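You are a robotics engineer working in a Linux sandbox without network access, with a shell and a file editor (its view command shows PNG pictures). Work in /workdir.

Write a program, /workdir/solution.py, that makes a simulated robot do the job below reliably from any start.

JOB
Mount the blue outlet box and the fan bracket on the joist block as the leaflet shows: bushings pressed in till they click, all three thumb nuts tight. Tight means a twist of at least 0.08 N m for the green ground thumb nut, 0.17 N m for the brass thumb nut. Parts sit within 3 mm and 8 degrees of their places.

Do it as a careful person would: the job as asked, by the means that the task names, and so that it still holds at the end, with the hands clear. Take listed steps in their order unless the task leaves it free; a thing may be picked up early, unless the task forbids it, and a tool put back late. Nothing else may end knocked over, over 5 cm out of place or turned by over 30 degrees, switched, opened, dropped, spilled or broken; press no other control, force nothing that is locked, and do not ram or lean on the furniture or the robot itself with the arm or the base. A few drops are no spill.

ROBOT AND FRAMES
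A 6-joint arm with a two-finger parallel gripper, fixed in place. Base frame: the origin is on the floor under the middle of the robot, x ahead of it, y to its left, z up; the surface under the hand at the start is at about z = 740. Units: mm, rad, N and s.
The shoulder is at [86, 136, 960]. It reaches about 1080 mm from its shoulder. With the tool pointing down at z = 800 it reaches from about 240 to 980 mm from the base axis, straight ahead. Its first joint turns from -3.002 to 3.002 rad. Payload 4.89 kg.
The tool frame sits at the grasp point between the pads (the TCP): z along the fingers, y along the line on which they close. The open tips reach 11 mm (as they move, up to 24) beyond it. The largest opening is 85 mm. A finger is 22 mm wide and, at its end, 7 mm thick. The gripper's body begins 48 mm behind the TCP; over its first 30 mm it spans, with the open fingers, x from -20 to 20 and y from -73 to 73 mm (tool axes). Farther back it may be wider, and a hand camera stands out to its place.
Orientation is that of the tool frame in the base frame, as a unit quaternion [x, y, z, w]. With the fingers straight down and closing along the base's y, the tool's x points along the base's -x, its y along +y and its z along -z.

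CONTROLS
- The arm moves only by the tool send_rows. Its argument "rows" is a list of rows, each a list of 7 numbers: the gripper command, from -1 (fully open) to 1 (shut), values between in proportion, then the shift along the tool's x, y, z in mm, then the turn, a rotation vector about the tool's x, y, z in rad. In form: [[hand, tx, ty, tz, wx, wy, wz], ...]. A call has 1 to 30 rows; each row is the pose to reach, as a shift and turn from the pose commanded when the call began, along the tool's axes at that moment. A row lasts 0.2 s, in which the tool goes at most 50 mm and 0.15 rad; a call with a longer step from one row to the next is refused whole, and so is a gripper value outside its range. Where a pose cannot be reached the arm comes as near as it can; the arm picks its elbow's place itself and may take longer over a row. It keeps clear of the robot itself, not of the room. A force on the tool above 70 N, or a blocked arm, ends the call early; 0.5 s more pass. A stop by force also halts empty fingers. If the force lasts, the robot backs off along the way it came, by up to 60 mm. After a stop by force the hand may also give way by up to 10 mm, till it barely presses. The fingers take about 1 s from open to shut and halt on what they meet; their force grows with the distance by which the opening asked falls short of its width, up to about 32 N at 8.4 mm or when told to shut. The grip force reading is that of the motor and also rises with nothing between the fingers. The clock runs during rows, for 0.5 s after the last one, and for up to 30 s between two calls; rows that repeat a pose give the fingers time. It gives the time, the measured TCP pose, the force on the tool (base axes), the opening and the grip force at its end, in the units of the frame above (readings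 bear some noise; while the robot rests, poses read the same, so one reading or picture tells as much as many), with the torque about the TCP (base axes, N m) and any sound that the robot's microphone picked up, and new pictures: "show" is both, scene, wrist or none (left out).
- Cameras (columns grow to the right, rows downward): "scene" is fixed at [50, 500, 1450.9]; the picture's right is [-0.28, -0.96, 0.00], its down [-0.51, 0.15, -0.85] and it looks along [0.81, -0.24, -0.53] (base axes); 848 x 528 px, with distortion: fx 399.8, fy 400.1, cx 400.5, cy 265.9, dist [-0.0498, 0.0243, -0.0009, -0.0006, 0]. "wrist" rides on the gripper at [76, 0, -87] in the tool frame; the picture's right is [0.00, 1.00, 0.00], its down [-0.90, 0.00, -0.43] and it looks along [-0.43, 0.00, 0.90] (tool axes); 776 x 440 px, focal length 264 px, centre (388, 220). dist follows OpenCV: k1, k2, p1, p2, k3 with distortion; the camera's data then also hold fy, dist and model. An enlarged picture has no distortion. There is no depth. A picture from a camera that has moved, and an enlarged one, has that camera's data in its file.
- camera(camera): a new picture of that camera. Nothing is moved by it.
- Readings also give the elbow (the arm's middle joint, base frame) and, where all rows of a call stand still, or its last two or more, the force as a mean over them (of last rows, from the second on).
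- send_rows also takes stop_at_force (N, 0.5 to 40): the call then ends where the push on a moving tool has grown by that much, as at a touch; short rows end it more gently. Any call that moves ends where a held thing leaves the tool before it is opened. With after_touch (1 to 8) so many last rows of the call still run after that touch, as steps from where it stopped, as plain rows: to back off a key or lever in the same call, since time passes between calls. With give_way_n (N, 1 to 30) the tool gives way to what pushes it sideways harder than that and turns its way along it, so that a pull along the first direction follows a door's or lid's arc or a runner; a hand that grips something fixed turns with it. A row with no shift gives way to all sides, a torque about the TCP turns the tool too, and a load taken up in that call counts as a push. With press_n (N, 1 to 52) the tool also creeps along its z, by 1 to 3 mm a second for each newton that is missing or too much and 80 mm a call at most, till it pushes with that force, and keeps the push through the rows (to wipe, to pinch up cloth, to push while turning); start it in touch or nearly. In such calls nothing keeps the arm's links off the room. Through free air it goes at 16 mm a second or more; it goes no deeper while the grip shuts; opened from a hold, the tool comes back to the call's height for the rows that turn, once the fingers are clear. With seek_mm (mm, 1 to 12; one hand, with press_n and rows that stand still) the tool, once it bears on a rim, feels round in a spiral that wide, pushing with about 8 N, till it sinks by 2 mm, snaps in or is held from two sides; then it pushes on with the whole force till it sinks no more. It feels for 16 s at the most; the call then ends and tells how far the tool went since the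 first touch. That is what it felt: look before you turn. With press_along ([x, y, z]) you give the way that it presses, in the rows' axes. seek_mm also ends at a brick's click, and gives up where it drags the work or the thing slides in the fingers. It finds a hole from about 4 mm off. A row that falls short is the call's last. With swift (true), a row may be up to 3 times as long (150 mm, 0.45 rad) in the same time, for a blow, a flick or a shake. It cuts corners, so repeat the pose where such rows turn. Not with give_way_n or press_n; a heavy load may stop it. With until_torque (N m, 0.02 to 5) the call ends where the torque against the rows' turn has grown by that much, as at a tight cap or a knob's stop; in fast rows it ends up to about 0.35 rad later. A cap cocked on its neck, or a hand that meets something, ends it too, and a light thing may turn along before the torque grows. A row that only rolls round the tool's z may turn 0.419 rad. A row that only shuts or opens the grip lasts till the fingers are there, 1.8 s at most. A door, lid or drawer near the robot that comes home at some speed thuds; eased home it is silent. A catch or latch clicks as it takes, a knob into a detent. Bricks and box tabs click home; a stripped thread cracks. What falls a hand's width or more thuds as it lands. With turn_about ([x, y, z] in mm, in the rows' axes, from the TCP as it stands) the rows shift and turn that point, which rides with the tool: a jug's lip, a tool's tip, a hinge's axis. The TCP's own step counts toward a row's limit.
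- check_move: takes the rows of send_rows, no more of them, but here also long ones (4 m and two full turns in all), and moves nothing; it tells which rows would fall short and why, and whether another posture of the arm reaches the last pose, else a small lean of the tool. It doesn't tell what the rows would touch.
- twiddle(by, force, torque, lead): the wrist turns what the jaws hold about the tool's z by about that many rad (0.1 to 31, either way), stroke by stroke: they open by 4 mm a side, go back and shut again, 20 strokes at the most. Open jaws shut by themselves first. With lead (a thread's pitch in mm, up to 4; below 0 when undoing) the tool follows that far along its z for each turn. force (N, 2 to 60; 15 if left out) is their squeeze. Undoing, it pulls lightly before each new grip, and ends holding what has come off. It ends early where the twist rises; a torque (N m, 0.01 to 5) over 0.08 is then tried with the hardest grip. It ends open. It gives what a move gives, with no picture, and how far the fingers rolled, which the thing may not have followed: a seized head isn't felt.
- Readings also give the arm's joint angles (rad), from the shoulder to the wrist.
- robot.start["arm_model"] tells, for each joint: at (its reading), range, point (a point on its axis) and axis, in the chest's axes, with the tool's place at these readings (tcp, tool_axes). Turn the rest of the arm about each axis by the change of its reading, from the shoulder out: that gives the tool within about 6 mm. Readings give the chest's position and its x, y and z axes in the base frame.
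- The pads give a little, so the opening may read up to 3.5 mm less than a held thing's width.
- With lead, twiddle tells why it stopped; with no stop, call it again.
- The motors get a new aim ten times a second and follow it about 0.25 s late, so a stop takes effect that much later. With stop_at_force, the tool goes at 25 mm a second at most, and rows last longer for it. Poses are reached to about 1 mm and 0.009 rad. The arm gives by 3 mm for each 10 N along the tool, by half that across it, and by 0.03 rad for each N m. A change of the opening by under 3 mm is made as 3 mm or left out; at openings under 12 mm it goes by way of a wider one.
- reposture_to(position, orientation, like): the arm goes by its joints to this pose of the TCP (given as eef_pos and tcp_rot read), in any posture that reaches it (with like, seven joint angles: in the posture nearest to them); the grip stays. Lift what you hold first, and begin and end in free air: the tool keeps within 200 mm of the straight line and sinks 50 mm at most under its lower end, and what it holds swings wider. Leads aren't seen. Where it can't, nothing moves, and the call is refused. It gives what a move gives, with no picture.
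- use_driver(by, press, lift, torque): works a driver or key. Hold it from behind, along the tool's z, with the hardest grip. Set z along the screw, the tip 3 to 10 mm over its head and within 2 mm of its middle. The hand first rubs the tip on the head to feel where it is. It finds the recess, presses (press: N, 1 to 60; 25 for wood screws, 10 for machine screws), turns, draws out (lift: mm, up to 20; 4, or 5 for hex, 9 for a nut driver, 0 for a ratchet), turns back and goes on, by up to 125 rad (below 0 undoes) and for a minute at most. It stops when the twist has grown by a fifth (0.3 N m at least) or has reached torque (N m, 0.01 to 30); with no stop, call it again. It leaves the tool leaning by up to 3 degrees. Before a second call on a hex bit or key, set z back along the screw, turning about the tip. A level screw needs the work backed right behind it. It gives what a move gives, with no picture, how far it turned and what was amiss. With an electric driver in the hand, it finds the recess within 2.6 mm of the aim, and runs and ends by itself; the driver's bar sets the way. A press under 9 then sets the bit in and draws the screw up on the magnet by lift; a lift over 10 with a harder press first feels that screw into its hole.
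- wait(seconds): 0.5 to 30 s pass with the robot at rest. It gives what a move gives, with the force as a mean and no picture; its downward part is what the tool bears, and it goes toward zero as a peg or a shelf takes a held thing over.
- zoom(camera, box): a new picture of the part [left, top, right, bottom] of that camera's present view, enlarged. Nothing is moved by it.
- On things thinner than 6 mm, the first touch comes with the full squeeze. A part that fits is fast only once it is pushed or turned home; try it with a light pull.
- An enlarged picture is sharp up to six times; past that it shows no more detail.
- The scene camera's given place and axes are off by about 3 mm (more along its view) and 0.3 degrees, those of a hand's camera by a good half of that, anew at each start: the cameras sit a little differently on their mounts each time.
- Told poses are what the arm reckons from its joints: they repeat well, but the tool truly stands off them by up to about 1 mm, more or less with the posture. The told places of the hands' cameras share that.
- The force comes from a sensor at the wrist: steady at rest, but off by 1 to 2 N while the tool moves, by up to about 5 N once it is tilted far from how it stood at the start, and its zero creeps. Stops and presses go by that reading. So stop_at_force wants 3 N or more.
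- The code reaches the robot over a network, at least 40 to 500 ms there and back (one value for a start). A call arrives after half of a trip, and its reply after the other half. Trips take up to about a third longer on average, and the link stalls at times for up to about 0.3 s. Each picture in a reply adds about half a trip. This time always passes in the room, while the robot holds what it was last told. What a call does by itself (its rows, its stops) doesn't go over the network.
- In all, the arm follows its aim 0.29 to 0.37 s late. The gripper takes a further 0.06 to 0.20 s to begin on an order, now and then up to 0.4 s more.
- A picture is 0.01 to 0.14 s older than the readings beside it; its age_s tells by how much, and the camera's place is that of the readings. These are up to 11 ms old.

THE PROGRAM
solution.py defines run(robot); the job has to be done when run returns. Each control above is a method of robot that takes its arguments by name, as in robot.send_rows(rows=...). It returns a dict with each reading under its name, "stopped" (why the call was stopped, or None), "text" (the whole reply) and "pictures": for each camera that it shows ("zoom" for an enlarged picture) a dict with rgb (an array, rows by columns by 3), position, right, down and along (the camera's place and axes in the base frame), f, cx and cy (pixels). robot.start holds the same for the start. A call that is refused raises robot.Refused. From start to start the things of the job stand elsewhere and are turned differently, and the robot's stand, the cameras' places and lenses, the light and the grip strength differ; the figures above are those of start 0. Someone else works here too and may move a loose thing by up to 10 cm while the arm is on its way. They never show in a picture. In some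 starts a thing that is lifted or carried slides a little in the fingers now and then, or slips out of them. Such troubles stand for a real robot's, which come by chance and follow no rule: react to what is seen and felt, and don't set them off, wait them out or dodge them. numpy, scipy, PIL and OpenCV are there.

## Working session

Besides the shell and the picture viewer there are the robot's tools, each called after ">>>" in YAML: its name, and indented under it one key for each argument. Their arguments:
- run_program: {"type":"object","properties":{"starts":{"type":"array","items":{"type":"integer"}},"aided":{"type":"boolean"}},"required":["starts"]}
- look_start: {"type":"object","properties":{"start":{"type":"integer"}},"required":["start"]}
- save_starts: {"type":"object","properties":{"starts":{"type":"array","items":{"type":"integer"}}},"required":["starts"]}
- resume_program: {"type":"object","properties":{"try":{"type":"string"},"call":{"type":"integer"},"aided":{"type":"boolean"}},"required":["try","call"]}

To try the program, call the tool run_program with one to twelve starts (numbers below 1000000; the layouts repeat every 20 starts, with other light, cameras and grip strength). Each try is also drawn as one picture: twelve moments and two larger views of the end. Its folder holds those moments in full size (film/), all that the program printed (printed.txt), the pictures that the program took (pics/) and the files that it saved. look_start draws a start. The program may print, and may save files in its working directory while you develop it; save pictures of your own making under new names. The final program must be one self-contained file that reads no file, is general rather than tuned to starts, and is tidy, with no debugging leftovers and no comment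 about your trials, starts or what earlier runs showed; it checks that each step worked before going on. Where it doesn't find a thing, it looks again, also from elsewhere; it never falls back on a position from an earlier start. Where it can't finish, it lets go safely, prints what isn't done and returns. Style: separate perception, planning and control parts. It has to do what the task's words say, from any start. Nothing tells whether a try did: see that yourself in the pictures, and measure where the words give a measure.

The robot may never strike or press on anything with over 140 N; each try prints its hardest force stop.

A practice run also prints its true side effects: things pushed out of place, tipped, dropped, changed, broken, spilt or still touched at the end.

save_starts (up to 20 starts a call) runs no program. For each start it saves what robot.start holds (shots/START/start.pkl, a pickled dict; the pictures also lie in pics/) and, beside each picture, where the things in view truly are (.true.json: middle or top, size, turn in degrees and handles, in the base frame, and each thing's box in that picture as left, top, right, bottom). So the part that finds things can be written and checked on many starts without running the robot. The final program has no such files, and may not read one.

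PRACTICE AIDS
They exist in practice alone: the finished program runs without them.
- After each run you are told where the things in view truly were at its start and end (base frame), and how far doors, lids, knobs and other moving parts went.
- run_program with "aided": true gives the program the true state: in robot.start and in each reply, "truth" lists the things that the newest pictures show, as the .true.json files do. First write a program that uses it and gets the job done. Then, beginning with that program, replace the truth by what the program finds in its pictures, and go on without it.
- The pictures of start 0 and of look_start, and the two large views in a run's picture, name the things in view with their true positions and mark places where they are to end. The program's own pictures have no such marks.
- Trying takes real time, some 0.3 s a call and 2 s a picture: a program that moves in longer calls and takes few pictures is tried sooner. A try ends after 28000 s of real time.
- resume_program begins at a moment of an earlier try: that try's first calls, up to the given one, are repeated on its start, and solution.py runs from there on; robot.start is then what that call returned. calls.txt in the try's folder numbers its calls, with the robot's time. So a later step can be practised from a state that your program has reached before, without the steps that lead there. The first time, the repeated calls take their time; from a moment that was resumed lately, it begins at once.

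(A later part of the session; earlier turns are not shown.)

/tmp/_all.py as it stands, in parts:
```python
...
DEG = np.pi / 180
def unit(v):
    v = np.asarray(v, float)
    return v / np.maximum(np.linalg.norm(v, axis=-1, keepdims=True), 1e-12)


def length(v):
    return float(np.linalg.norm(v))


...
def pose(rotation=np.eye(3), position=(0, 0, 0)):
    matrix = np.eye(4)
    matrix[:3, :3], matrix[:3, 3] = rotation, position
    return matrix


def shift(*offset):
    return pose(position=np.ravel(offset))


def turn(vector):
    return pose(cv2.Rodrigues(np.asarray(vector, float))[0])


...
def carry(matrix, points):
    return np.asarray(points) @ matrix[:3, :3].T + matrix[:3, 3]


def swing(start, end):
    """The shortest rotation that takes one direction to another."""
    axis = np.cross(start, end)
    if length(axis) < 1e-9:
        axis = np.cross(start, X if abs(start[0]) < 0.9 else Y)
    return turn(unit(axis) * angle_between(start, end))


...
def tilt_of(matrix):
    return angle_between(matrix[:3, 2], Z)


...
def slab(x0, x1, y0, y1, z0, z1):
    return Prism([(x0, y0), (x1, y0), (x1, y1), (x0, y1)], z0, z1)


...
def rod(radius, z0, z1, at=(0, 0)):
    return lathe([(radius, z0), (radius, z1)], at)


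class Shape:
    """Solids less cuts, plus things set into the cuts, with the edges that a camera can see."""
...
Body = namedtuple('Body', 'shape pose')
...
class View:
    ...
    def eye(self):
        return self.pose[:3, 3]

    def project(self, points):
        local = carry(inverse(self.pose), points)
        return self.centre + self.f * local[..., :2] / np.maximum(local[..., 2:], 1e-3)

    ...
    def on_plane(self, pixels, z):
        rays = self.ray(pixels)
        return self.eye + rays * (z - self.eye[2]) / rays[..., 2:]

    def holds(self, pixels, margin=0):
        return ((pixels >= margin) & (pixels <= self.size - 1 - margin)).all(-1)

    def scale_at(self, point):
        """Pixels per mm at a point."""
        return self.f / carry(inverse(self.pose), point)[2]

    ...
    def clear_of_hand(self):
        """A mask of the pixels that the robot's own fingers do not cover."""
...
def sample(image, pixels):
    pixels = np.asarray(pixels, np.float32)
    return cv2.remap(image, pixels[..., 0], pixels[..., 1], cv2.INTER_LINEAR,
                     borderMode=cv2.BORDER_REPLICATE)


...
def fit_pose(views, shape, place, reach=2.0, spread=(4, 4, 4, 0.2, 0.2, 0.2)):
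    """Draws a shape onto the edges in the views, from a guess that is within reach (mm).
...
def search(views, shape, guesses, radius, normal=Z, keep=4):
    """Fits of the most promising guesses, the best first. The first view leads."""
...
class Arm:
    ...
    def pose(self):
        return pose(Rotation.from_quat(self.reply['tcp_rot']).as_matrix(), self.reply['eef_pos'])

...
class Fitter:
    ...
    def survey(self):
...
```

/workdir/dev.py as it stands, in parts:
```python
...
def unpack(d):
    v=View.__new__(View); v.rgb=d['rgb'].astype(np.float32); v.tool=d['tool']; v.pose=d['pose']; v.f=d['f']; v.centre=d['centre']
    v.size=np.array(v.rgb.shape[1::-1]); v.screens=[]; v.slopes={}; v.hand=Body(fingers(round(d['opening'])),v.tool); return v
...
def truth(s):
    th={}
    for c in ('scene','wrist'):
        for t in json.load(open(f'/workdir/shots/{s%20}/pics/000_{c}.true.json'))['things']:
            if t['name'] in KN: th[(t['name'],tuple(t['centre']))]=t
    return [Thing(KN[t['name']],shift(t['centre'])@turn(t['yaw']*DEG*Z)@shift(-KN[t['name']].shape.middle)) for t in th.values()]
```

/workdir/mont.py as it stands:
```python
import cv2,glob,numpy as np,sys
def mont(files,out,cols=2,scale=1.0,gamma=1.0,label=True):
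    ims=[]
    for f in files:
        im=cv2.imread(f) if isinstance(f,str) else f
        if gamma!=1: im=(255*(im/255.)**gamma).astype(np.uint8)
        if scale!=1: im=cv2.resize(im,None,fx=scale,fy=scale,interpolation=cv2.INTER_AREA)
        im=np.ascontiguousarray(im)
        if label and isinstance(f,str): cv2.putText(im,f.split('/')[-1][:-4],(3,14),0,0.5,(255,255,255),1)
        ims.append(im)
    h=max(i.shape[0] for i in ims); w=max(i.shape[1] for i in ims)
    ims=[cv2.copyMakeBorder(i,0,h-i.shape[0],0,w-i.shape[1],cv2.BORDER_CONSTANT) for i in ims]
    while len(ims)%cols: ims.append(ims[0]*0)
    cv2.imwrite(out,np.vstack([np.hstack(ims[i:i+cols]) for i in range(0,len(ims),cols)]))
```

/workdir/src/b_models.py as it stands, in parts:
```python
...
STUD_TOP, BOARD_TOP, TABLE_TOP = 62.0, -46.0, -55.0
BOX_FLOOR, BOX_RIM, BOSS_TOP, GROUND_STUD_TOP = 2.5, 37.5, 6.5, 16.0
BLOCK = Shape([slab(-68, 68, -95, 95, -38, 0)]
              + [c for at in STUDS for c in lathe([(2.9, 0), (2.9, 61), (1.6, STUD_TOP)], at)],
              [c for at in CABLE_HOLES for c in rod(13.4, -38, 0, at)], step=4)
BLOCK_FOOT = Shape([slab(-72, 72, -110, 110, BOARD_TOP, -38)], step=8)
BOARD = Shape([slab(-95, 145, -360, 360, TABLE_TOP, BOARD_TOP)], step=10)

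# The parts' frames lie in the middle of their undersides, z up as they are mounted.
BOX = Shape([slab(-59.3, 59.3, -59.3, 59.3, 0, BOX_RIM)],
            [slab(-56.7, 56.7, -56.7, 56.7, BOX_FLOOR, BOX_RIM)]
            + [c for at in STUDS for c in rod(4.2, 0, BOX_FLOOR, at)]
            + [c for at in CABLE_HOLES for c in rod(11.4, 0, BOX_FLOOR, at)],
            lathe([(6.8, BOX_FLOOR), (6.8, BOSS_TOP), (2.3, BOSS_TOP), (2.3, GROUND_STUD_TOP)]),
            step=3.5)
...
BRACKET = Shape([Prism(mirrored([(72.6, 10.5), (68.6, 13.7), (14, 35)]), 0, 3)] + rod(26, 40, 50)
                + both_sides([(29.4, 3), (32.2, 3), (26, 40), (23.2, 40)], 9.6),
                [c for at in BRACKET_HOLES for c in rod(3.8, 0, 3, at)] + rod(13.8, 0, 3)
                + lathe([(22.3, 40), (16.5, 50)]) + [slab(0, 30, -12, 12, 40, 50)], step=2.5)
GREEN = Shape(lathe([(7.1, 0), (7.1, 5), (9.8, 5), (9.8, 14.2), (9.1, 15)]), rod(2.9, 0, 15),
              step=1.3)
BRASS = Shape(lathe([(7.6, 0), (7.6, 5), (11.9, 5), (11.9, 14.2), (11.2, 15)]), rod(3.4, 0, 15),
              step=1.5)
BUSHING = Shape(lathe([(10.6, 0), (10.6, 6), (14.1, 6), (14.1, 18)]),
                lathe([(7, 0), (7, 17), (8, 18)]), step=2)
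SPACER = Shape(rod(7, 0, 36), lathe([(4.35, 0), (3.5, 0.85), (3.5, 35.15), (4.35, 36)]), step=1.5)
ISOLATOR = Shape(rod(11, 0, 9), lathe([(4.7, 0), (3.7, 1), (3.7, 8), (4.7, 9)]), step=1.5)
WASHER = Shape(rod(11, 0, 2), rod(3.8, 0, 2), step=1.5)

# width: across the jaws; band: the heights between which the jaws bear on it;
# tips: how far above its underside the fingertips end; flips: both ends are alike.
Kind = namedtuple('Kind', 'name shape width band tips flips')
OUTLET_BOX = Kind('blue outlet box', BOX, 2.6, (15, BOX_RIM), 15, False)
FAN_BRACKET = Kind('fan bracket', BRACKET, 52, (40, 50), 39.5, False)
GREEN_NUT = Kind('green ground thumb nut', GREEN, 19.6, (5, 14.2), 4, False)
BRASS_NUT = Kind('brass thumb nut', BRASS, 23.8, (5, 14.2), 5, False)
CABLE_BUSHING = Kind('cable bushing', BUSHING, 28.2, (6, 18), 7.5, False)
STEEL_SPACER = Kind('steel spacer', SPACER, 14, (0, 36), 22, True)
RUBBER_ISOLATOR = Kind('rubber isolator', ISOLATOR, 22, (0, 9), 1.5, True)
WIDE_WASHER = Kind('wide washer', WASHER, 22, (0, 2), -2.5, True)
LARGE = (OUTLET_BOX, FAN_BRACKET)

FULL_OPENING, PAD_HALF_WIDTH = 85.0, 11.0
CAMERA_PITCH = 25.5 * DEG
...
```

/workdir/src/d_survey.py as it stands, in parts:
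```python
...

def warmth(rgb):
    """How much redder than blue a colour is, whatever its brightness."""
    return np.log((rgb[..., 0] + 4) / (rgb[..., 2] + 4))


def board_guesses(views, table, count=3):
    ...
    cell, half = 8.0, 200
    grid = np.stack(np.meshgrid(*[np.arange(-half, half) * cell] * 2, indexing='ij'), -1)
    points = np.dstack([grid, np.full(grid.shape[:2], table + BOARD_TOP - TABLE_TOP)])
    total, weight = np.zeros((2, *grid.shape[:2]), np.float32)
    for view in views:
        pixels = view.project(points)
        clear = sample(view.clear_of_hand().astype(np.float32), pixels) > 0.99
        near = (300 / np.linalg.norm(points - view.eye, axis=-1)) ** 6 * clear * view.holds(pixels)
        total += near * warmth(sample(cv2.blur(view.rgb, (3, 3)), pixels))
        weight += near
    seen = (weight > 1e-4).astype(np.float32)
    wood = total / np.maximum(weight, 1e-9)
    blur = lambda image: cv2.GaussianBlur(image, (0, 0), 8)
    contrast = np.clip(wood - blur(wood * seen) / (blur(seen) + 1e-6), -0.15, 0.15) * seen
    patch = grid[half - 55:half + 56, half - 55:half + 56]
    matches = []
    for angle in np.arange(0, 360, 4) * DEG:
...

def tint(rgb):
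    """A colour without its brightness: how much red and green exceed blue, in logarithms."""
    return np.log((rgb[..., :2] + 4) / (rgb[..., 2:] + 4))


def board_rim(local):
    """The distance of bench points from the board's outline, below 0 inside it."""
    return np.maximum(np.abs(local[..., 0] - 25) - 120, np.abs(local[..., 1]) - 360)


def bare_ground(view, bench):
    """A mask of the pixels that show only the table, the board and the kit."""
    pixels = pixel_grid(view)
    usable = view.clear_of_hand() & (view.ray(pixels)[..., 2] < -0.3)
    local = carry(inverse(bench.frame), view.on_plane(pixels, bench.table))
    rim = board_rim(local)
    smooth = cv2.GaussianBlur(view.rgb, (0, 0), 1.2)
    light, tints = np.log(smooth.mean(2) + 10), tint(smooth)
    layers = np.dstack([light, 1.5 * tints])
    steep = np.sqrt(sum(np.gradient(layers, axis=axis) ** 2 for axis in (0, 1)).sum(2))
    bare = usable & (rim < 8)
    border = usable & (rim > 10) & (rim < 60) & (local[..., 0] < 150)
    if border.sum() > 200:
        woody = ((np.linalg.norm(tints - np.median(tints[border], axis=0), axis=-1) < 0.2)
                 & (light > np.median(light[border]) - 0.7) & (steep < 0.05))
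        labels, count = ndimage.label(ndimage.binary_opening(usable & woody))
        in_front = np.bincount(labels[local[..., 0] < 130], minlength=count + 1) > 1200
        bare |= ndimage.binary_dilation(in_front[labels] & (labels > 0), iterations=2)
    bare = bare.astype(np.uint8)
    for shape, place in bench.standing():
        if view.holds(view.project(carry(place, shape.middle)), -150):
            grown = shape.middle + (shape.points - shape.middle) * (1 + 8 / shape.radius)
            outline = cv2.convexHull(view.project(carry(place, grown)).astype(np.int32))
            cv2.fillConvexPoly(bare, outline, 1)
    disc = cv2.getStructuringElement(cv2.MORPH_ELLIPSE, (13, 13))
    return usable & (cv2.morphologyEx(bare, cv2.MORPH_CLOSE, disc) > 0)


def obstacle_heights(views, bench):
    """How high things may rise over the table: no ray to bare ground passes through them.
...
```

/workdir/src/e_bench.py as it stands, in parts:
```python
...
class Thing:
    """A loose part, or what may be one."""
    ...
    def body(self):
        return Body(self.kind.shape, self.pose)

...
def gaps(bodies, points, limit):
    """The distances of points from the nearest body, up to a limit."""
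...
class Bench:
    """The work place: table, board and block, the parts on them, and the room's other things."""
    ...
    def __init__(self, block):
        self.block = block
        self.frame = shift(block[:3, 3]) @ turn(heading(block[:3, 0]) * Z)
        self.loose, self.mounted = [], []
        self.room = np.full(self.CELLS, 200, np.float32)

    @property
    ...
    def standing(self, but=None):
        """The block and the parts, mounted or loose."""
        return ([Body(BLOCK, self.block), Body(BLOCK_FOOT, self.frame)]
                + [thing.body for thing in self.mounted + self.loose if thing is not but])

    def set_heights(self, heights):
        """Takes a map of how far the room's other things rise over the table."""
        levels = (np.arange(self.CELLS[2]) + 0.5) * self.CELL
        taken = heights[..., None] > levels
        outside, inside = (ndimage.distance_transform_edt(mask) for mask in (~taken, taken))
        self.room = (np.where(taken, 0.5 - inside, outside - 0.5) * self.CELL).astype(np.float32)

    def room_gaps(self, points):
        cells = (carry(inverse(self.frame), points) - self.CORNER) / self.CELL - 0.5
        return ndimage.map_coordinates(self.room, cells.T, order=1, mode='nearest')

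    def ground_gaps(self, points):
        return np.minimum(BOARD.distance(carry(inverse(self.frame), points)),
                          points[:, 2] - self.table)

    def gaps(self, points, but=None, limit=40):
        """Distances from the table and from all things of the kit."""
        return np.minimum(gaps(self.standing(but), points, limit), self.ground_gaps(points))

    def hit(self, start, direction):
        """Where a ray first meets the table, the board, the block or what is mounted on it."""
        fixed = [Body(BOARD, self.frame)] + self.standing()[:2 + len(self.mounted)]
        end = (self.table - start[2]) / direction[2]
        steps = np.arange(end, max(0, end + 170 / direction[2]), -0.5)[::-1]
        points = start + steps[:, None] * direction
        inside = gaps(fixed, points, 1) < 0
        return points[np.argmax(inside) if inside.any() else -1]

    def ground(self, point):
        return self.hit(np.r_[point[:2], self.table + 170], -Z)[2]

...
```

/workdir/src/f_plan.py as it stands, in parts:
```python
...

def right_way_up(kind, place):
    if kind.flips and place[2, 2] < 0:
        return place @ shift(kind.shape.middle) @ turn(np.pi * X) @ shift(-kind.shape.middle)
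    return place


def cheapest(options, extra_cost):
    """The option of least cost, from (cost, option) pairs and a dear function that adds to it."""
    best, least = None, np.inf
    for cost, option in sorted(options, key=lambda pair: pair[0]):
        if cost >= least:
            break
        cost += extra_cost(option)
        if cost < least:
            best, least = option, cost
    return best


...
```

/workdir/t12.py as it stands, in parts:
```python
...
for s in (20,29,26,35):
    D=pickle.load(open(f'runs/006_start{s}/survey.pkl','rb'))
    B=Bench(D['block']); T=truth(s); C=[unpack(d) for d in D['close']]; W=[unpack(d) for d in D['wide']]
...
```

```bash
cd /workdir; python3 - <<'E'
p='src/b_models.py'; s=open(p).read()
s=s.replace('''BOARD = Shape([slab(-95, 145, -360, 360, TABLE_TOP, BOARD_TOP)], step=10)
''','''BOARD = Shape([slab(-95, 145, -360, 360, TABLE_TOP, BOARD_TOP)], step=10)
PEGS = Shape([c for x in (-30, 30) for c in rod(6.5, BOARD_TOP, BOARD_TOP + 9, (x, -230))]
             + [c for y in (186, 245) for c in rod(3, BOARD_TOP, BOARD_TOP + 14, (-38, y))])
''')
s=s.replace('''# width: across the jaws; band: the heights between which the jaws bear on it;
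# tips: how far above its underside the fingertips end; flips: both ends are alike.
Kind = namedtuple('Kind', 'name shape width band tips flips')
OUTLET_BOX = Kind('blue outlet box', BOX, 2.6, (15, BOX_RIM), 15, False)
FAN_BRACKET = Kind('fan bracket', BRACKET, 52, (40, 50), 39.5, False)
GREEN_NUT = Kind('green ground thumb nut', GREEN, 19.6, (5, 14.2), 4, False)
BRASS_NUT = Kind('brass thumb nut', BRASS, 23.8, (5, 14.2), 5, False)
CABLE_BUSHING = Kind('cable bushing', BUSHING, 28.2, (6, 18), 7.5, False)
STEEL_SPACER = Kind('steel spacer', SPACER, 14, (0, 36), 22, True)
RUBBER_ISOLATOR = Kind('rubber isolator', ISOLATOR, 22, (0, 9), 1.5, True)
WIDE_WASHER = Kind('wide washer', WASHER, 22, (0, 2), -2.5, True)
LARGE = (OUTLET_BOX, FAN_BRACKET)
''','''# width: across the jaws; band: the heights between which the jaws bear on it;
# tips: how far above its underside the fingertips end; flips: both ends are alike.
Kind = namedtuple('Kind', 'name shape colour width band tips flips')
OUTLET_BOX = Kind('blue outlet box', BOX, 'blue', 2.6, (15, BOX_RIM), 15, False)
FAN_BRACKET = Kind('fan bracket', BRACKET, 'black', 52, (40, 50), 39.5, False)
GREEN_NUT = Kind('green ground thumb nut', GREEN, 'green', 19.6, (5, 14.2), 4, False)
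BRASS_NUT = Kind('brass thumb nut', BRASS, 'brass', 23.8, (5, 14.2), 5, False)
CABLE_BUSHING = Kind('cable bushing', BUSHING, 'white', 28.2, (6, 18), 7.5, False)
STEEL_SPACER = Kind('steel spacer', SPACER, 'steel', 14, (0, 36), 22, True)
RUBBER_ISOLATOR = Kind('rubber isolator', ISOLATOR, 'red', 22, (0, 9), 1.5, True)
WIDE_WASHER = Kind('wide washer', WASHER, 'steel', 22, (0, 2), -2.5, True)
LARGE = (OUTLET_BOX, FAN_BRACKET)
SMALL = (GREEN_NUT, BRASS_NUT, CABLE_BUSHING, STEEL_SPACER, RUBBER_ISOLATOR, WIDE_WASHER)
''')
open(p,'w').write(s)

p='src/e_bench.py'; s=open(p).read()
s=s.replace('''        self.loose, self.mounted = [], []
''','''        self.loose, self.mounted = [], []
        self.grey = np.full(3, 100.0)
''')
s=s.replace('''        return ([Body(BLOCK, self.block), Body(BLOCK_FOOT, self.frame)]
                + [thing.body for thing in self.mounted + self.loose if thing is not but])
''','''        return self.fixed(but) + [thing.body for thing in self.loose if thing is not but]

    def fixed(self, but=None):
        return ([Body(BLOCK, self.block), Body(BLOCK_FOOT, self.frame), Body(PEGS, self.frame)]
                + [thing.body for thing in self.mounted if thing is not but])
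''')
s=s.replace('''        fixed = [Body(BOARD, self.frame)] + self.standing()[:2 + len(self.mounted)]
''','''        fixed = [Body(BOARD, self.frame)] + self.fixed()
''')
s=s.replace('''    def ground(self, point):
''','''    def hover(self, points):
        """How far a part's points float over the table and all that is fixed on it."""
        return np.minimum(gaps(self.fixed(), points, 40), self.ground_gaps(points)).min()

    def ground(self, point):
''')
open(p,'w').write(s)

p='src/d_survey.py'; s=open(p).read()
s=s.replace('''def warmth(rgb):
    """How much redder than blue a colour is, whatever its brightness."""
    return np.log((rgb[..., 0] + 4) / (rgb[..., 2] + 4))
''','''def tint(rgb):
    """A colour without its brightness: how much red and green exceed blue, in logarithms."""
    return np.log((rgb[..., :2] + 4) / (rgb[..., 2:] + 4))
''')
s=s.replace('''def tint(rgb):
    """A colour without its brightness: how much red and green exceed blue, in logarithms."""
    return np.log((rgb[..., :2] + 4) / (rgb[..., 2:] + 4))


def board_rim''','''def board_rim''')
s=s.replace("warmth(sample(cv2.blur(view.rgb, (3, 3)), pixels))","tint(sample(cv2.blur(view.rgb, (3, 3)), pixels))[..., 0]")
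s=s.replace('''    bare = bare.astype(np.uint8)
    for shape, place in bench.standing():
        if view.holds(view.project(carry(place, shape.middle)), -150):
            grown = shape.middle + (shape.points - shape.middle) * (1 + 8 / shape.radius)
            outline = cv2.convexHull(view.project(carry(place, grown)).astype(np.int32))
            cv2.fillConvexPoly(bare, outline, 1)
    disc = cv2.getStructuringElement(cv2.MORPH_ELLIPSE, (13, 13))
    return usable & (cv2.morphologyEx(bare, cv2.MORPH_CLOSE, disc) > 0)
''','''    bare |= silhouette(view, bench.standing(), 8)
    disc = cv2.getStructuringElement(cv2.MORPH_ELLIPSE, (13, 13))
    return usable & (cv2.morphologyEx(bare.astype(np.uint8), cv2.MORPH_CLOSE, disc) > 0)
''')
s=s.replace('''def bare_ground(''','''def silhouette(view, bodies, growth=0):
    """A mask of the pixels within the bodies' outlines, grown by about so many mm."""
    mask = np.zeros(view.rgb.shape[:2], np.uint8)
    for shape, place in bodies:
        points = carry(place, shape.middle + (shape.points - shape.middle) * (1 + growth / shape.radius))
        if ((points - view.eye) @ view.pose[:3, 2]).min() > 10:
            cv2.fillConvexPoly(mask, cv2.convexHull(view.project(points).astype(np.int32)), 1)
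    return mask > 0


def bare_ground(''')
s+='''

def board_grey(views, bench):
    """The board's colour in the pictures, against which other colours are judged."""
    points = carry(bench.frame, [(x, y, BOARD_TOP) for x in range(-80, 140, 20)
                                 for y in range(-340, 350, 20) if abs(y) > 130])
    colours = []
    for view in views:
        pixels = view.project(points)
        clear = sample(view.clear_of_hand().astype(np.float32), pixels[None])[0] > 0.9
        colours.append(sample(view.rgb, pixels[None])[0][clear & view.holds(pixels)])
    return np.median(np.vstack(colours), axis=0)


def looks(colour, rgb, grey):
    """Which pixels may show a thing of the named colour."""
    red, green = np.moveaxis(tint(rgb) - tint(grey), -1, 0)
    neutral = (red > -0.3) & (np.abs(red - 1.3 * green) < 0.25)
    return {'red': red - green > 0.55,
            'green': (green - red > 0.25) & (green > 0.25),
            'blue': (red < -0.3) & (green < -0.15),
            'brass': (red > 0.75) & (green > 0.5) & (red - green < 0.55),
            'white': neutral & (red < 0.35),
            'steel': neutral & (red < 0.7),
            'black': neutral & (red < 0.6)}[colour]


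def sightings(view, kind, bench):
    """(strength, point) of the spots that stand out from the ground in a part's colour."""
    scale = view.scale_at(view.on_plane(view.size / 2, bench.table))
    smooth = cv2.GaussianBlur(view.rgb, (0, 0), 0.8)
    evidence = looks(kind.colour, smooth, bench.grey).astype(np.float32)
    if kind is not OUTLET_BOX:
        shrink = 21 / (scale * (200 if kind in LARGE else 70))
        small = cv2.resize(view.rgb, None, fx=shrink, fy=shrink, interpolation=cv2.INTER_AREA)
        ground = cv2.resize(cv2.medianBlur(small.astype(np.uint8), 21), tuple(view.size))
        light = np.log((smooth.mean(2) + 8) / (ground.mean(2) + 8))
        colour = np.linalg.norm(tint(smooth) - tint(ground.astype(np.float32)), axis=-1)
        contrast = -light if kind in LARGE else np.hypot(np.maximum(light, -0.6 * light), colour)
        evidence *= np.clip(contrast / 0.25 - 0.5, 0, 1)
    known = [body for body in bench.standing() if body.shape is not PEGS]
    evidence *= view.clear_of_hand() & ~silhouette(view, known, 2)
    spread = kind.shape.radius * scale / 3
    evidence = cv2.GaussianBlur(evidence, (0, 0), spread)
    peaks = (evidence == ndimage.maximum_filter(evidence, int(4 * spread))) & (evidence > 0.12)
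    rays = view.ray(np.argwhere(peaks)[:, ::-1])
    found = []
    for strength, ray in zip(evidence[peaks], rays):
        if ray[2] < -0.5:
            point = bench.hit(view.eye, ray) + ray * kind.shape.middle[2] / ray[2]
            if bench.room_gaps(point[None])[0] > 0:
                found.append((strength * ray[2] ** 2, point))
    return found


def resting_turns(kind):
    """The ways in which a part may stand, lean or lie."""
    if kind in LARGE:
        return [turn(angle * DEG * Z) for angle in range(0, 180 if kind is OUTLET_BOX else 360, 10)]
    turns = [np.eye(4)] + [turn(np.pi * X)] * (not kind.flips)
    for tilt, step in ((90, 15), (20, 30), (40, 30)):
        span = 180 if kind.flips and tilt == 90 else 360
        turns += [turn(angle * DEG * Z) @ turn(tilt * DEG * Y) for angle in range(0, span, step)]
    return turns


def levelled(kind, place):
    """The pose, made exactly upright where it is nearly so."""
    if kind.flips and place[2, 2] < 0:
        place = place @ shift(kind.shape.middle) @ turn(np.pi * X) @ shift(-kind.shape.middle)
    if tilt_of(place) > (1.5 if kind in LARGE else 5) * DEG:
        return place
    middle = carry(place, kind.shape.middle)
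    return shift(middle) @ swing(place[:3, 2], Z) @ shift(-middle) @ place


def has_colour(view, kind, place, grey):
    inside = silhouette(view, [Body(kind.shape, place)], -kind.shape.radius / 6)
    return inside.any() and looks(kind.colour, view.rgb[inside], grey).mean() > 0.4


def recognise(view, kind, point, bench, radius):
    """The part, if one of its kind rests within a radius of the point; else None."""
    shape, ray = kind.shape, unit(point - view.eye)
    ground = bench.hit(view.eye, ray)[2]
    guesses = []
    for rotation in resting_turns(kind):
        height = ground - (carry(rotation, shape.points - shape.middle))[:, 2].min()
        middle = view.eye + ray * (height - view.eye[2]) / ray[2]
        guesses.append(shift(middle) @ rotation @ shift(-shape.middle))
    fits = search([view], shape, guesses, radius)
    if kind in LARGE:
        quarter = turn(np.pi / (2 if kind is OUTLET_BOX else 1) * Z)
        fits.append(fit_pose([view], shape, fits[0].pose @ quarter))
    for fit in sorted(fits, key=lambda fit: -fit.merit):
        place = levelled(kind, fit.pose)
        sight = carry(place, shape.middle) - view.eye
        float_height = 0.0
        for _ in range(3):
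            gap = bench.hover(carry(place, shape.points))
            place, float_height = shift(-gap * sight / sight[2]) @ place, float_height + gap
        if (fit.support > 0.4 and abs(float_height) < 3 + 0.04 * length(sight)
                and has_colour(view, kind, fit.pose, bench.grey)):
            return Thing(kind, place, fit.support)
    return None


def find_parts(views, kinds, bench):
    """All things in the views that pass for parts of these kinds, the surest first."""
    found = []
    for kind in kinds:
        seen = [(*sighting, view) for view in views for sighting in sightings(view, kind, bench)]
        tried, size = [], kind.shape.radius
        for _, point, view in sorted(seen, key=lambda sighting: -sighting[0]):
            sure = [thing.middle for thing in found if thing.kind is kind and thing.support > 0.8]
            if (len(tried) < (8 if kind in LARGE else 40)
                    and sum(length(point - old) < size for old in tried + 3 * sure) < 3):
                tried.append(point)
                view.screens = bench.standing()
                found += filter(None, [recognise(view, kind, point, bench, 0.4 * size + 6)])
    distinct = []
    for thing in sorted(found, key=lambda thing: -thing.support):
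        if all(length(thing.middle - other.middle)
               > 0.55 * (thing.kind.shape.radius + other.kind.shape.radius) for other in distinct):
            distinct.append(thing)
    return distinct
'''
open(p,'w').write(s)
p='src/f_plan.py'; s=open(p).read()
i=s.index('def right_way_up'); j=s.index('def cheapest'); s=s[:i]+s[j:]
open(p,'w').write(s)
E
cat > t13.py <<'E'
from dev import *
def report(found,T):
    for f in found:
        d=min([(length(f.middle-t.middle),t.kind.name) for t in T]); ok=d[0]<9 and d[1]==f.kind.name
        print('  ','ok ' if ok else 'BAD',f.kind.name[:14].ljust(14),f.middle.round(),f'T{tilt_of(f.pose)/DEG:.0f} s{f.support:.2f}',round(d[0],1),'' if ok else d[1])
    for t in T:
        if not any(f.kind is t.kind and length(f.middle-t.middle)<9 for f in found): print('   MISSED',t.kind.name,t.middle)
for f in sys.argv[1:]:
    s=int(f.split('start')[1]); D=pickle.load(open(f+'/survey.pkl','rb'))
    B=Bench(D['block']); T=truth(s); C=[unpack(d) for d in D['close']]; W=[unpack(d) for d in D['wide']]
    t=time.time(); B.grey=board_grey(W,B); L=find_parts(W,LARGE,B); print(s,'large',time.time()-t)
    B.loose=[next(x for x in L if x.kind is k) for k in LARGE]; B.set_heights(obstacle_heights(W,B))
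    S=find_parts(C,SMALL,B); print('small',time.time()-t)
    report(L+S,T)
E
python3 t13.py runs/006_start20 runs/006_start29 > /tmp/a.txt 2>&1 & python3 t13.py runs/006_start26 runs/006_start35; wait; cat /tmp/a.txt
```

```text
26 large 68.44199442863464
small 118.80196356773376
   ok  fan bracket    [ 753. -424.  772.] T0 s0.78 3.3 
   ok  blue outlet bo [716. 231. 763.] T3 s0.77 1.5 
   ok  wide washer    [ 620. -419.  758.] T10 s1.00 3.0 
   ok  wide washer    [ 681. -418.  757.] T0 s0.99 3.6 
   BAD wide washer    [564. 172. 757.] T89 s0.96 96.6 cable bushing
   ok  brass thumb nu [ 622. -483.  756.] T13 s0.91 4.1 
   ok  green ground t [614. -24. 755.] T0 s0.88 2.5 
   ok  rubber isolato [ 549. -187.  749.] T23 s0.86 2.6 
   ok  rubber isolato [717. -49. 752.] T0 s0.86 3.1 
   BAD cable bushing  [ 578. -175.  780.] T84 s0.83 45.5 rubber isolator
   BAD wide washer    [ 773. -548.  758.] T86 s0.81 114.1 brass thumb nut
   ok  brass thumb nu [ 681. -484.  756.] T7 s0.81 3.5 
   BAD cable bushing  [ 578. -243.  781.] T84 s0.79 69.7 rubber isolator
   ok  steel spacer   [765. -35. 765.] T0 s0.77 3.1 
   BAD cable bushing  [ 578. -150.  780.] T84 s0.76 58.1 rubber isolator
   BAD steel spacer   [641. 190. 747.] T90 s0.74 87.0 blue outlet box
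   BAD wide washer    [616. 175. 749.] T89 s0.74 115.3 blue outlet box
   BAD cable bushing  [783. 185. 753.] T81 s0.73 81.3 blue outlet box
   BAD wide washer    [641. 231. 749.] T75 s0.72 76.6 blue outlet box
   BAD wide washer    [ 607. -549.  750.] T86 s0.71 65.6 brass thumb nut
   BAD wide washer    [ 584. -549.  751.] T86 s0.70 72.8 brass thumb nut
   BAD wide washer    [647. 173. 749.] T90 s0.70 91.0 blue outlet box
   BAD steel spacer   [ 556. -210.  767.] T20 s0.67 27.9 rubber isolator
   ok  steel spacer   [930. 101. 757.] T7 s0.66 4.9 
   BAD steel spacer   [ 640. -566.  748.] T86 s0.66 83.9 brass thumb nut
   ok  cable bushing  [540.  81. 753.] T83 s0.66 2.8 
   BAD steel spacer   [560. 155. 754.] T89 s0.63 78.6 cable bushing
   BAD wide washer    [ 566. -548.  758.] T87 s0.63 82.0 brass thumb nut
   BAD steel spacer   [ 564. -183.  765.] T46 s0.62 23.4 rubber isolator
   BAD steel spacer   [ 638. -682.  758.] T22 s0.62 197.6 brass thumb nut
   BAD wide washer    [ 636. -596.  749.] T83 s0.61 112.9 brass thumb nut
   BAD wide washer    [ 579. -246.  766.] T90 s0.60 67.9 rubber isolator
   BAD steel spacer   [ 783. -529.  755.] T87 s0.59 110.8 fan bracket
   BAD wide washer    [ 618. -573.  749.] T85 s0.58 88.0 brass thumb nut
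   BAD wide washer    [ 579. -155.  764.] T89 s0.58 49.1 rubber isolator
   BAD wide washer    [ 579. -269.  766.] T90 s0.58 88.0 rubber isolator
   BAD steel spacer   [ 564. -122.  765.] T0 s0.58 70.9 rubber isolator
   BAD steel spacer   [ 606. -397.  766.] T38 s0.57 26.6 wide washer
   BAD cable bushing  [578. 168. 761.] T89 s0.57 97.6 cable bushing
   BAD wide washer    [ 743. -688.  749.] T89 s0.57 213.4 brass thumb nut
   BAD wide washer    [548.  52. 753.] T53 s0.56 28.5 cable bushing
   BAD steel spacer   [ 609. -469.  766.] T17 s0.55 20.9 brass thumb nut
   BAD steel spacer   [752. 152. 755.] T89 s0.55 86.8 blue outlet box
   BAD rubber isolato [ 776. -706.  749.] T44 s0.53 241.7 brass thumb nut
   BAD steel spacer   [ 806. -689.  757.] T25 s0.52 240.4 brass thumb nut
   BAD wide washer    [551.  -3. 749.] T80 s0.51 65.1 green ground thumb nut
   BAD brass thumb nu [ 807. -706.  749.] T43 s0.51 255.7 brass thumb nut
   BAD steel spacer   [ 677. -425.  775.] T17 s0.51 16.8 wide washer
   BAD wide washer    [ 650. -688.  744.] T28 s0.51 205.3 brass thumb nut
   BAD steel spacer   [ 620. -422.  776.] T21 s0.51 16.9 wide washer
   BAD steel spacer   [ 774. -689.  758.] T23 s0.47 225.4 brass thumb nut
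   BAD wide washer    [ 564. -167.  754.] T35 s0.47 28.2 rubber isolator
   BAD steel spacer   [ 841. -698.  756.] T43 s0.46 268.3 brass thumb nut
   BAD wide washer    [550. 119. 749.] T82 s0.46 41.7 cable bushing
   BAD wide washer    [961.  68. 749.] T87 s0.46 48.1 steel spacer
   BAD green ground t [ 738. -704.  749.] T47 s0.46 227.6 brass thumb nut
   BAD steel spacer   [ 699. -683.  758.] T21 s0.44 199.3 brass thumb nut
   BAD wide washer    [621.  -9. 762.] T87 s0.44 19.4 green ground thumb nut
   BAD steel spacer   [ 544. -397.  759.] T41 s0.44 77.6 wide washer
   BAD steel spacer   [540. 104. 757.] T39 s0.42 25.5 cable bushing
   BAD cable bushing  [989.  51. 751.] T29 s0.41 79.4 steel spacer
   MISSED cable bushing [456. 143. 749.]
35 large 68.0011157989502
small 128.81804966926575
   ok  blue outlet bo [781. 182. 760.] T2 s0.85 4.7 
   ok  fan bracket    [ 721. -421.  771.] T5 s0.75 5.0 
   ok  wide washer    [ 516. -369.  759.] T18 s1.00 2.6 
   ok  wide washer    [ 576. -369.  758.] T0 s0.99 2.7 
   ok  brass thumb nu [ 517. -433.  757.] T13 s0.95 2.4 
   ok  rubber isolato [ 695. -257.  750.] T42 s0.92 3.6 
   ok  green ground t [617.  27. 755.] T0 s0.90 2.3 
   ok  steel spacer   [663.  25. 767.] T20 s0.87 7.0 
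   BAD wide washer    [ 665. -646.  750.] T83 s0.86 228.5 brass thumb nut
   BAD green ground t [ 635. -651.  749.] T92 s0.86 223.6 brass thumb nut
   BAD wide washer    [ 501. -500.  750.] T87 s0.86 67.5 brass thumb nut
   BAD wide washer    [ 534. -500.  750.] T87 s0.85 66.8 brass thumb nut
   BAD wide washer    [565. 104. 752.] T16 s0.84 8.8 cable bushing
   ok  brass thumb nu [ 576. -434.  755.] T0 s0.83 2.4 
   ok  rubber isolato [ 479. -332.  752.] T0 s0.82 2.8 
   BAD wide washer    [ 666. -499.  759.] T87 s0.80 96.5 fan bracket
   BAD steel spacer   [810. 111. 748.] T82 s0.80 75.3 blue outlet box
   ok  steel spacer   [ 435. -122.  758.] T7 s0.79 1.8 
   BAD wide washer    [ 471. -499.  750.] T87 s0.77 79.7 brass thumb nut
   BAD wide washer    [ 710. -455.  750.] T86 s0.77 40.1 fan bracket
   BAD cable bushing  [726. 195. 755.] T104 s0.71 60.7 blue outlet box
   BAD steel spacer   [450. -83. 766.] T37 s0.66 44.2 steel spacer
   BAD steel spacer   [ 459. -159.  766.] T0 s0.64 42.7 steel spacer
   ok  cable bushing  [432. 213. 753.] T83 s0.63 4.5 
   BAD steel spacer   [557. 101. 767.] T21 s0.63 9.7 cable bushing
   BAD cable bushing  [ 472. -193.  776.] T97 s0.63 80.2 steel spacer
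   BAD wide washer    [ 744. -656.  750.] T84 s0.63 234.1 fan bracket
   BAD steel spacer   [ 506. -357.  774.] T43 s0.62 23.3 wide washer
   BAD wide washer    [ 443. -487.  756.] T54 s0.60 90.8 brass thumb nut
   BAD steel spacer   [ 831. -346.  757.] T43 s0.60 132.9 fan bracket
   BAD wide washer    [ 474. -140.  764.] T89 s0.60 41.9 steel spacer
   BAD steel spacer   [682. 204. 754.] T89 s0.59 105.5 blue outlet box
   BAD wide washer    [ 542. -639.  745.] T29 s0.59 205.5 brass thumb nut
   BAD wide washer    [ 474. -171.  764.] T89 s0.58 60.8 steel spacer
   BAD steel spacer   [ 519. -517.  747.] T87 s0.55 82.7 brass thumb nut
   BAD wide washer    [672. 221. 759.] T89 s0.54 119.8 blue outlet box
   BAD wide washer    [ 699. -647.  750.] T82 s0.53 225.4 fan bracket
   BAD cable bushing  [710. 149. 754.] T100 s0.53 81.8 blue outlet box
   BAD cable bushing  [ 892. -340.  753.] T88 s0.53 188.0 fan bracket
   BAD steel spacer   [ 699. -370.  747.] T86 s0.52 64.3 fan bracket
   BAD wide washer    [ 704. -270.  750.] T88 s0.52 13.3 rubber isolator
   BAD steel spacer   [ 567. -371.  775.] T18 s0.51 19.3 wide washer
   BAD wide washer    [692. 124. 748.] T51 s0.51 109.6 blue outlet box
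   BAD wide washer    [444. 194. 752.] T48 s0.50 20.3 cable bushing
   BAD cable bushing  [ 452. -186.  761.] T39 s0.50 64.4 steel spacer
   BAD steel spacer   [695. 179. 758.] T14 s0.49 89.6 blue outlet box
   BAD wide washer    [711. 186. 750.] T83 s0.47 75.1 blue outlet box
   BAD wide washer    [ 701. -238.  750.] T87 s0.46 20.1 rubber isolator
   BAD cable bushing  [ 455. -103.  762.] T46 s0.45 28.6 steel spacer
   BAD wide washer    [882.  85. 750.] T89 s0.43 136.6 blue outlet box
   BAD cable bushing  [ 611. -652.  754.] T98 s0.43 220.0 brass thumb nut
   MISSED cable bushing [560. 100. 758.]
20 large 69.40819835662842
small 124.71263408660889
   ok  blue outlet bo [511. 128. 767.] T6 s0.85 4.0 
   ok  fan bracket    [ 764. -517.  772.] T6 s0.77 4.0 
   ok  wide washer    [ 572. -470.  759.] T8 s1.00 4.0 
   ok  wide washer    [ 632. -470.  758.] T0 s0.99 4.3 
   BAD wide washer    [720. 120. 757.] T89 s0.98 56.8 cable bushing
   ok  brass thumb nu [ 573. -535.  757.] T13 s0.96 5.3 
   ok  green ground t [645. 178. 747.] T0 s0.95 5.0 
   BAD steel spacer   [798.  41. 759.] T20 s0.92 10.1 steel spacer
   ok  rubber isolato [ 672. -656.  744.] T0 s0.91 5.0 
   BAD wide washer    [ 569. -601.  755.] T87 s0.91 66.2 brass thumb nut
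   BAD wide washer    [ 533. -713.  750.] T85 s0.87 146.2 rubber isolator
   ok  brass thumb nu [ 633. -535.  756.] T0 s0.85 4.7 
   ok  cable bushing  [782. 118. 751.] T15 s0.85 5.9 
   BAD wide washer    [ 536. -601.  756.] T87 s0.85 73.4 brass thumb nut
   BAD wide washer    [607. 122. 750.] T90 s0.84 65.3 green ground thumb nut
   BAD wide washer    [501.  66. 758.] T85 s0.83 63.9 blue outlet box
   ok  cable bushing  [ 728. -190.  759.] T10 s0.83 5.1 
   BAD wide washer    [ 727. -601.  759.] T86 s0.82 82.8 rubber isolator
   BAD wide washer    [ 586. -601.  754.] T88 s0.78 68.7 brass thumb nut
   ok  steel spacer   [526. -50. 766.] T0 s0.77 4.1 
   BAD wide washer    [ 513. -601.  759.] T87 s0.77 86.1 brass thumb nut
   BAD steel spacer   [ 512. -723.  747.] T87 s0.76 169.0 rubber isolator
   BAD wide washer    [ 763. -553.  750.] T85 s0.67 42.2 fan bracket
   BAD steel spacer   [935.  22. 751.] T74 s0.66 147.8 steel spacer
   BAD steel spacer   [ 592. -618.  750.] T86 s0.65 83.8 rubber isolator
   BAD steel spacer   [ 515. -261.  766.] T0 s0.65 210.2 steel spacer
   BAD wide washer    [ 588. -739.  750.] T72 s0.64 114.4 rubber isolator
   BAD cable bushing  [ 699. -518.  763.] T86 s0.62 61.2 fan bracket
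   BAD cable bushing  [872.  23. 755.] T103 s0.62 86.3 steel spacer
   BAD steel spacer   [ 508. -223.  768.] T19 s0.61 172.3 steel spacer
   BAD cable bushing  [ 530. -210.  782.] T95 s0.59 160.1 steel spacer
   BAD steel spacer   [ 689. -740.  758.] T38 s0.59 88.5 rubber isolator
   BAD steel spacer   [739. 102. 755.] T89 s0.59 40.7 cable bushing
   BAD cable bushing  [599. 135. 755.] T101 s0.58 60.1 green ground thumb nut
   BAD steel spacer   [ 745. -467.  755.] T84 s0.58 54.6 fan bracket
   BAD wide washer    [ 530. -197.  767.] T90 s0.58 145.9 steel spacer
   BAD steel spacer   [520.  51. 768.] T15 s0.57 79.1 blue outlet box
   BAD wide washer    [ 530. -241.  766.] T89 s0.57 190.3 steel spacer
   BAD steel spacer   [ 564. -459.  775.] T43 s0.57 19.5 wide washer
   BAD rubber isolato [ 727. -758.  751.] T47 s0.54 118.7 rubber isolator
   BAD brass thumb nu [ 758. -757.  750.] T44 s0.53 136.3 rubber isolator
   BAD wide washer    [ 760. -480.  750.] T89 s0.52 42.8 fan bracket
   BAD steel spacer   [ 629. -476.  777.] T18 s0.51 18.7 wide washer
   BAD cable bushing  [441. 147. 755.] T101 s0.51 69.7 blue outlet box
   BAD steel spacer   [ 559. -522.  768.] T16 s0.50 19.7 brass thumb nut
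   BAD green ground t [ 689. -756.  750.] T48 s0.48 102.9 rubber isolator
   BAD cable bushing  [953.   3. 754.] T92 s0.48 169.0 steel spacer
   BAD steel spacer   [ 724. -741.  759.] T23 s0.47 103.9 rubber isolator
   BAD wide washer    [458. 160. 750.] T86 s0.45 60.1 blue outlet box
   BAD steel spacer   [ 791. -746.  758.] T36 s0.43 154.3 rubber isolator
   BAD wide washer    [ 524. -226.  759.] T85 s0.40 175.2 steel spacer
   MISSED steel spacer [789.  45. 758.]
   MISSED rubber isolator [ 411. -477.  744.]
29 large 71.50279951095581
small 135.30236983299255
   ok  blue outlet bo [ 841. -174.  767.] T0 s0.88 1.4 
   ok  fan bracket    [ 326. -302.  764.] T0 s0.86 1.1 
   BAD fan bracket    [ 680. -545.  772.] T14 s0.44 199.3 wide washer
   ok  wide washer    [ 457. -415.  760.] T34 s1.00 1.4 
   ok  wide washer    [ 500. -458.  758.] T0 s0.99 1.3 
   BAD wide washer    [1029. -374.  750.] T78 s0.99 195.7 green ground thumb nut
   ok  brass thumb nu [ 413. -462.  757.] T13 s0.96 1.2 
   BAD wide washer    [ 578. -166.  750.] T90 s0.96 4.4 steel spacer
   ok  green ground t [ 855. -282.  746.] T0 s0.95 1.9 
   BAD wide washer    [ 980. -103.  759.] T89 s0.93 45.8 steel spacer
   ok  rubber isolato [ 380. -616.  743.] T0 s0.90 0.6 
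   BAD wide washer    [ 258. -559.  750.] T85 s0.89 134.5 rubber isolator
   BAD cable bushing  [ 877. -227.  762.] T80 s0.86 61.6 green ground thumb nut
   ok  brass thumb nu [ 454. -504.  755.] T0 s0.83 0.9 
   ok  cable bushing  [701. -98. 757.] T0 s0.82 1.2 
   ok  steel spacer   [1012.  -71.  757.] T0 s0.81 1.3 
   BAD wide washer    [ 323. -466.  759.] T88 s0.80 88.8 brass thumb nut
   BAD wide washer    [ 480. -622.  759.] T86 s0.76 100.8 rubber isolator
   BAD wide washer    [ 335. -478.  750.] T87 s0.76 79.1 brass thumb nut
   BAD wide washer    [ 349. -491.  752.] T87 s0.74 69.8 brass thumb nut
   BAD wide washer    [ 358. -501.  750.] T85 s0.72 66.6 brass thumb nut
   BAD wide washer    [ 470. -611.  759.] T87 s0.71 91.0 rubber isolator
   BAD steel spacer   [ 236. -552.  747.] T86 s0.68 157.6 rubber isolator
   BAD steel spacer   [ 367. -534.  748.] T87 s0.67 83.3 rubber isolator
   BAD wide washer    [ 793. -115.  759.] T76 s0.67 76.5 blue outlet box
   BAD steel spacer   [ 572. -221.  767.] T21 s0.66 61.5 steel spacer
   BAD wide washer    [837.  41. 758.] T90 s0.66 172.0 cable bushing
   BAD wide washer    [ 562. -227.  752.] T19 s0.65 66.0 steel spacer
   BAD wide washer    [ 845. -293.  750.] T89 s0.65 15.1 green ground thumb nut
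   BAD steel spacer   [820.  33. 755.] T89 s0.63 176.9 cable bushing
   BAD steel spacer   [ 588. -194.  767.] T18 s0.61 37.2 steel spacer
   BAD steel spacer   [ 284. -614.  758.] T22 s0.61 97.6 rubber isolator
   BAD wide washer    [ 416. -782.  750.] T81 s0.60 170.4 rubber isolator
   BAD steel spacer   [ 978. -125.  755.] T89 s0.58 64.7 steel spacer
   BAD wide washer    [ 593. -222.  765.] T89 s0.57 62.1 steel spacer
   BAD steel spacer   [ 450. -408.  776.] T36 s0.57 20.0 wide washer
   BAD rubber isolato [ 364. -728.  750.] T45 s0.56 113.1 rubber isolator
   BAD steel spacer   [ 618. -183.  767.] T19 s0.56 47.2 steel spacer
   BAD wide washer    [ 613. -202.  765.] T88 s0.55 53.2 steel spacer
   BAD wide washer    [ 406. -745.  750.] T85 s0.53 131.9 rubber isolator
   BAD cable bushing  [ 866. -255.  760.] T79 s0.53 31.7 green ground thumb nut
   BAD steel spacer   [ 322. -663.  758.] T19 s0.52 76.3 rubber isolator
   BAD brass thumb nu [ 386. -750.  750.] T44 s0.52 134.0 rubber isolator
   BAD cable bushing  [ 601. -213.  782.] T95 s0.50 63.4 steel spacer
   BAD wide washer    [799.  25. 750.] T80 s0.50 157.5 cable bushing
   BAD steel spacer   [ 332. -499.  748.] T86 s0.48 88.3 brass thumb nut
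   BAD green ground t [ 338. -700.  749.] T48 s0.47 94.0 rubber isolator
   BAD steel spacer   [719. -40. 758.] T24 s0.46 60.9 cable bushing
   BAD steel spacer   [ 495. -459.  776.] T20 s0.44 18.2 wide washer
   BAD cable bushing  [ 538. -272.  782.] T89 s0.43 108.3 rubber isolator
   BAD wide washer    [ 585. -208.  755.] T37 s0.42 44.7 steel spacer
   BAD steel spacer   [ 347. -686.  758.] T21 s0.40 78.7 rubber isolator
   MISSED steel spacer [ 580. -164.  747.]
   MISSED rubber isolator [ 460. -207.  744.]
   MISSED cable bushing [1007.   16.  749.]
```

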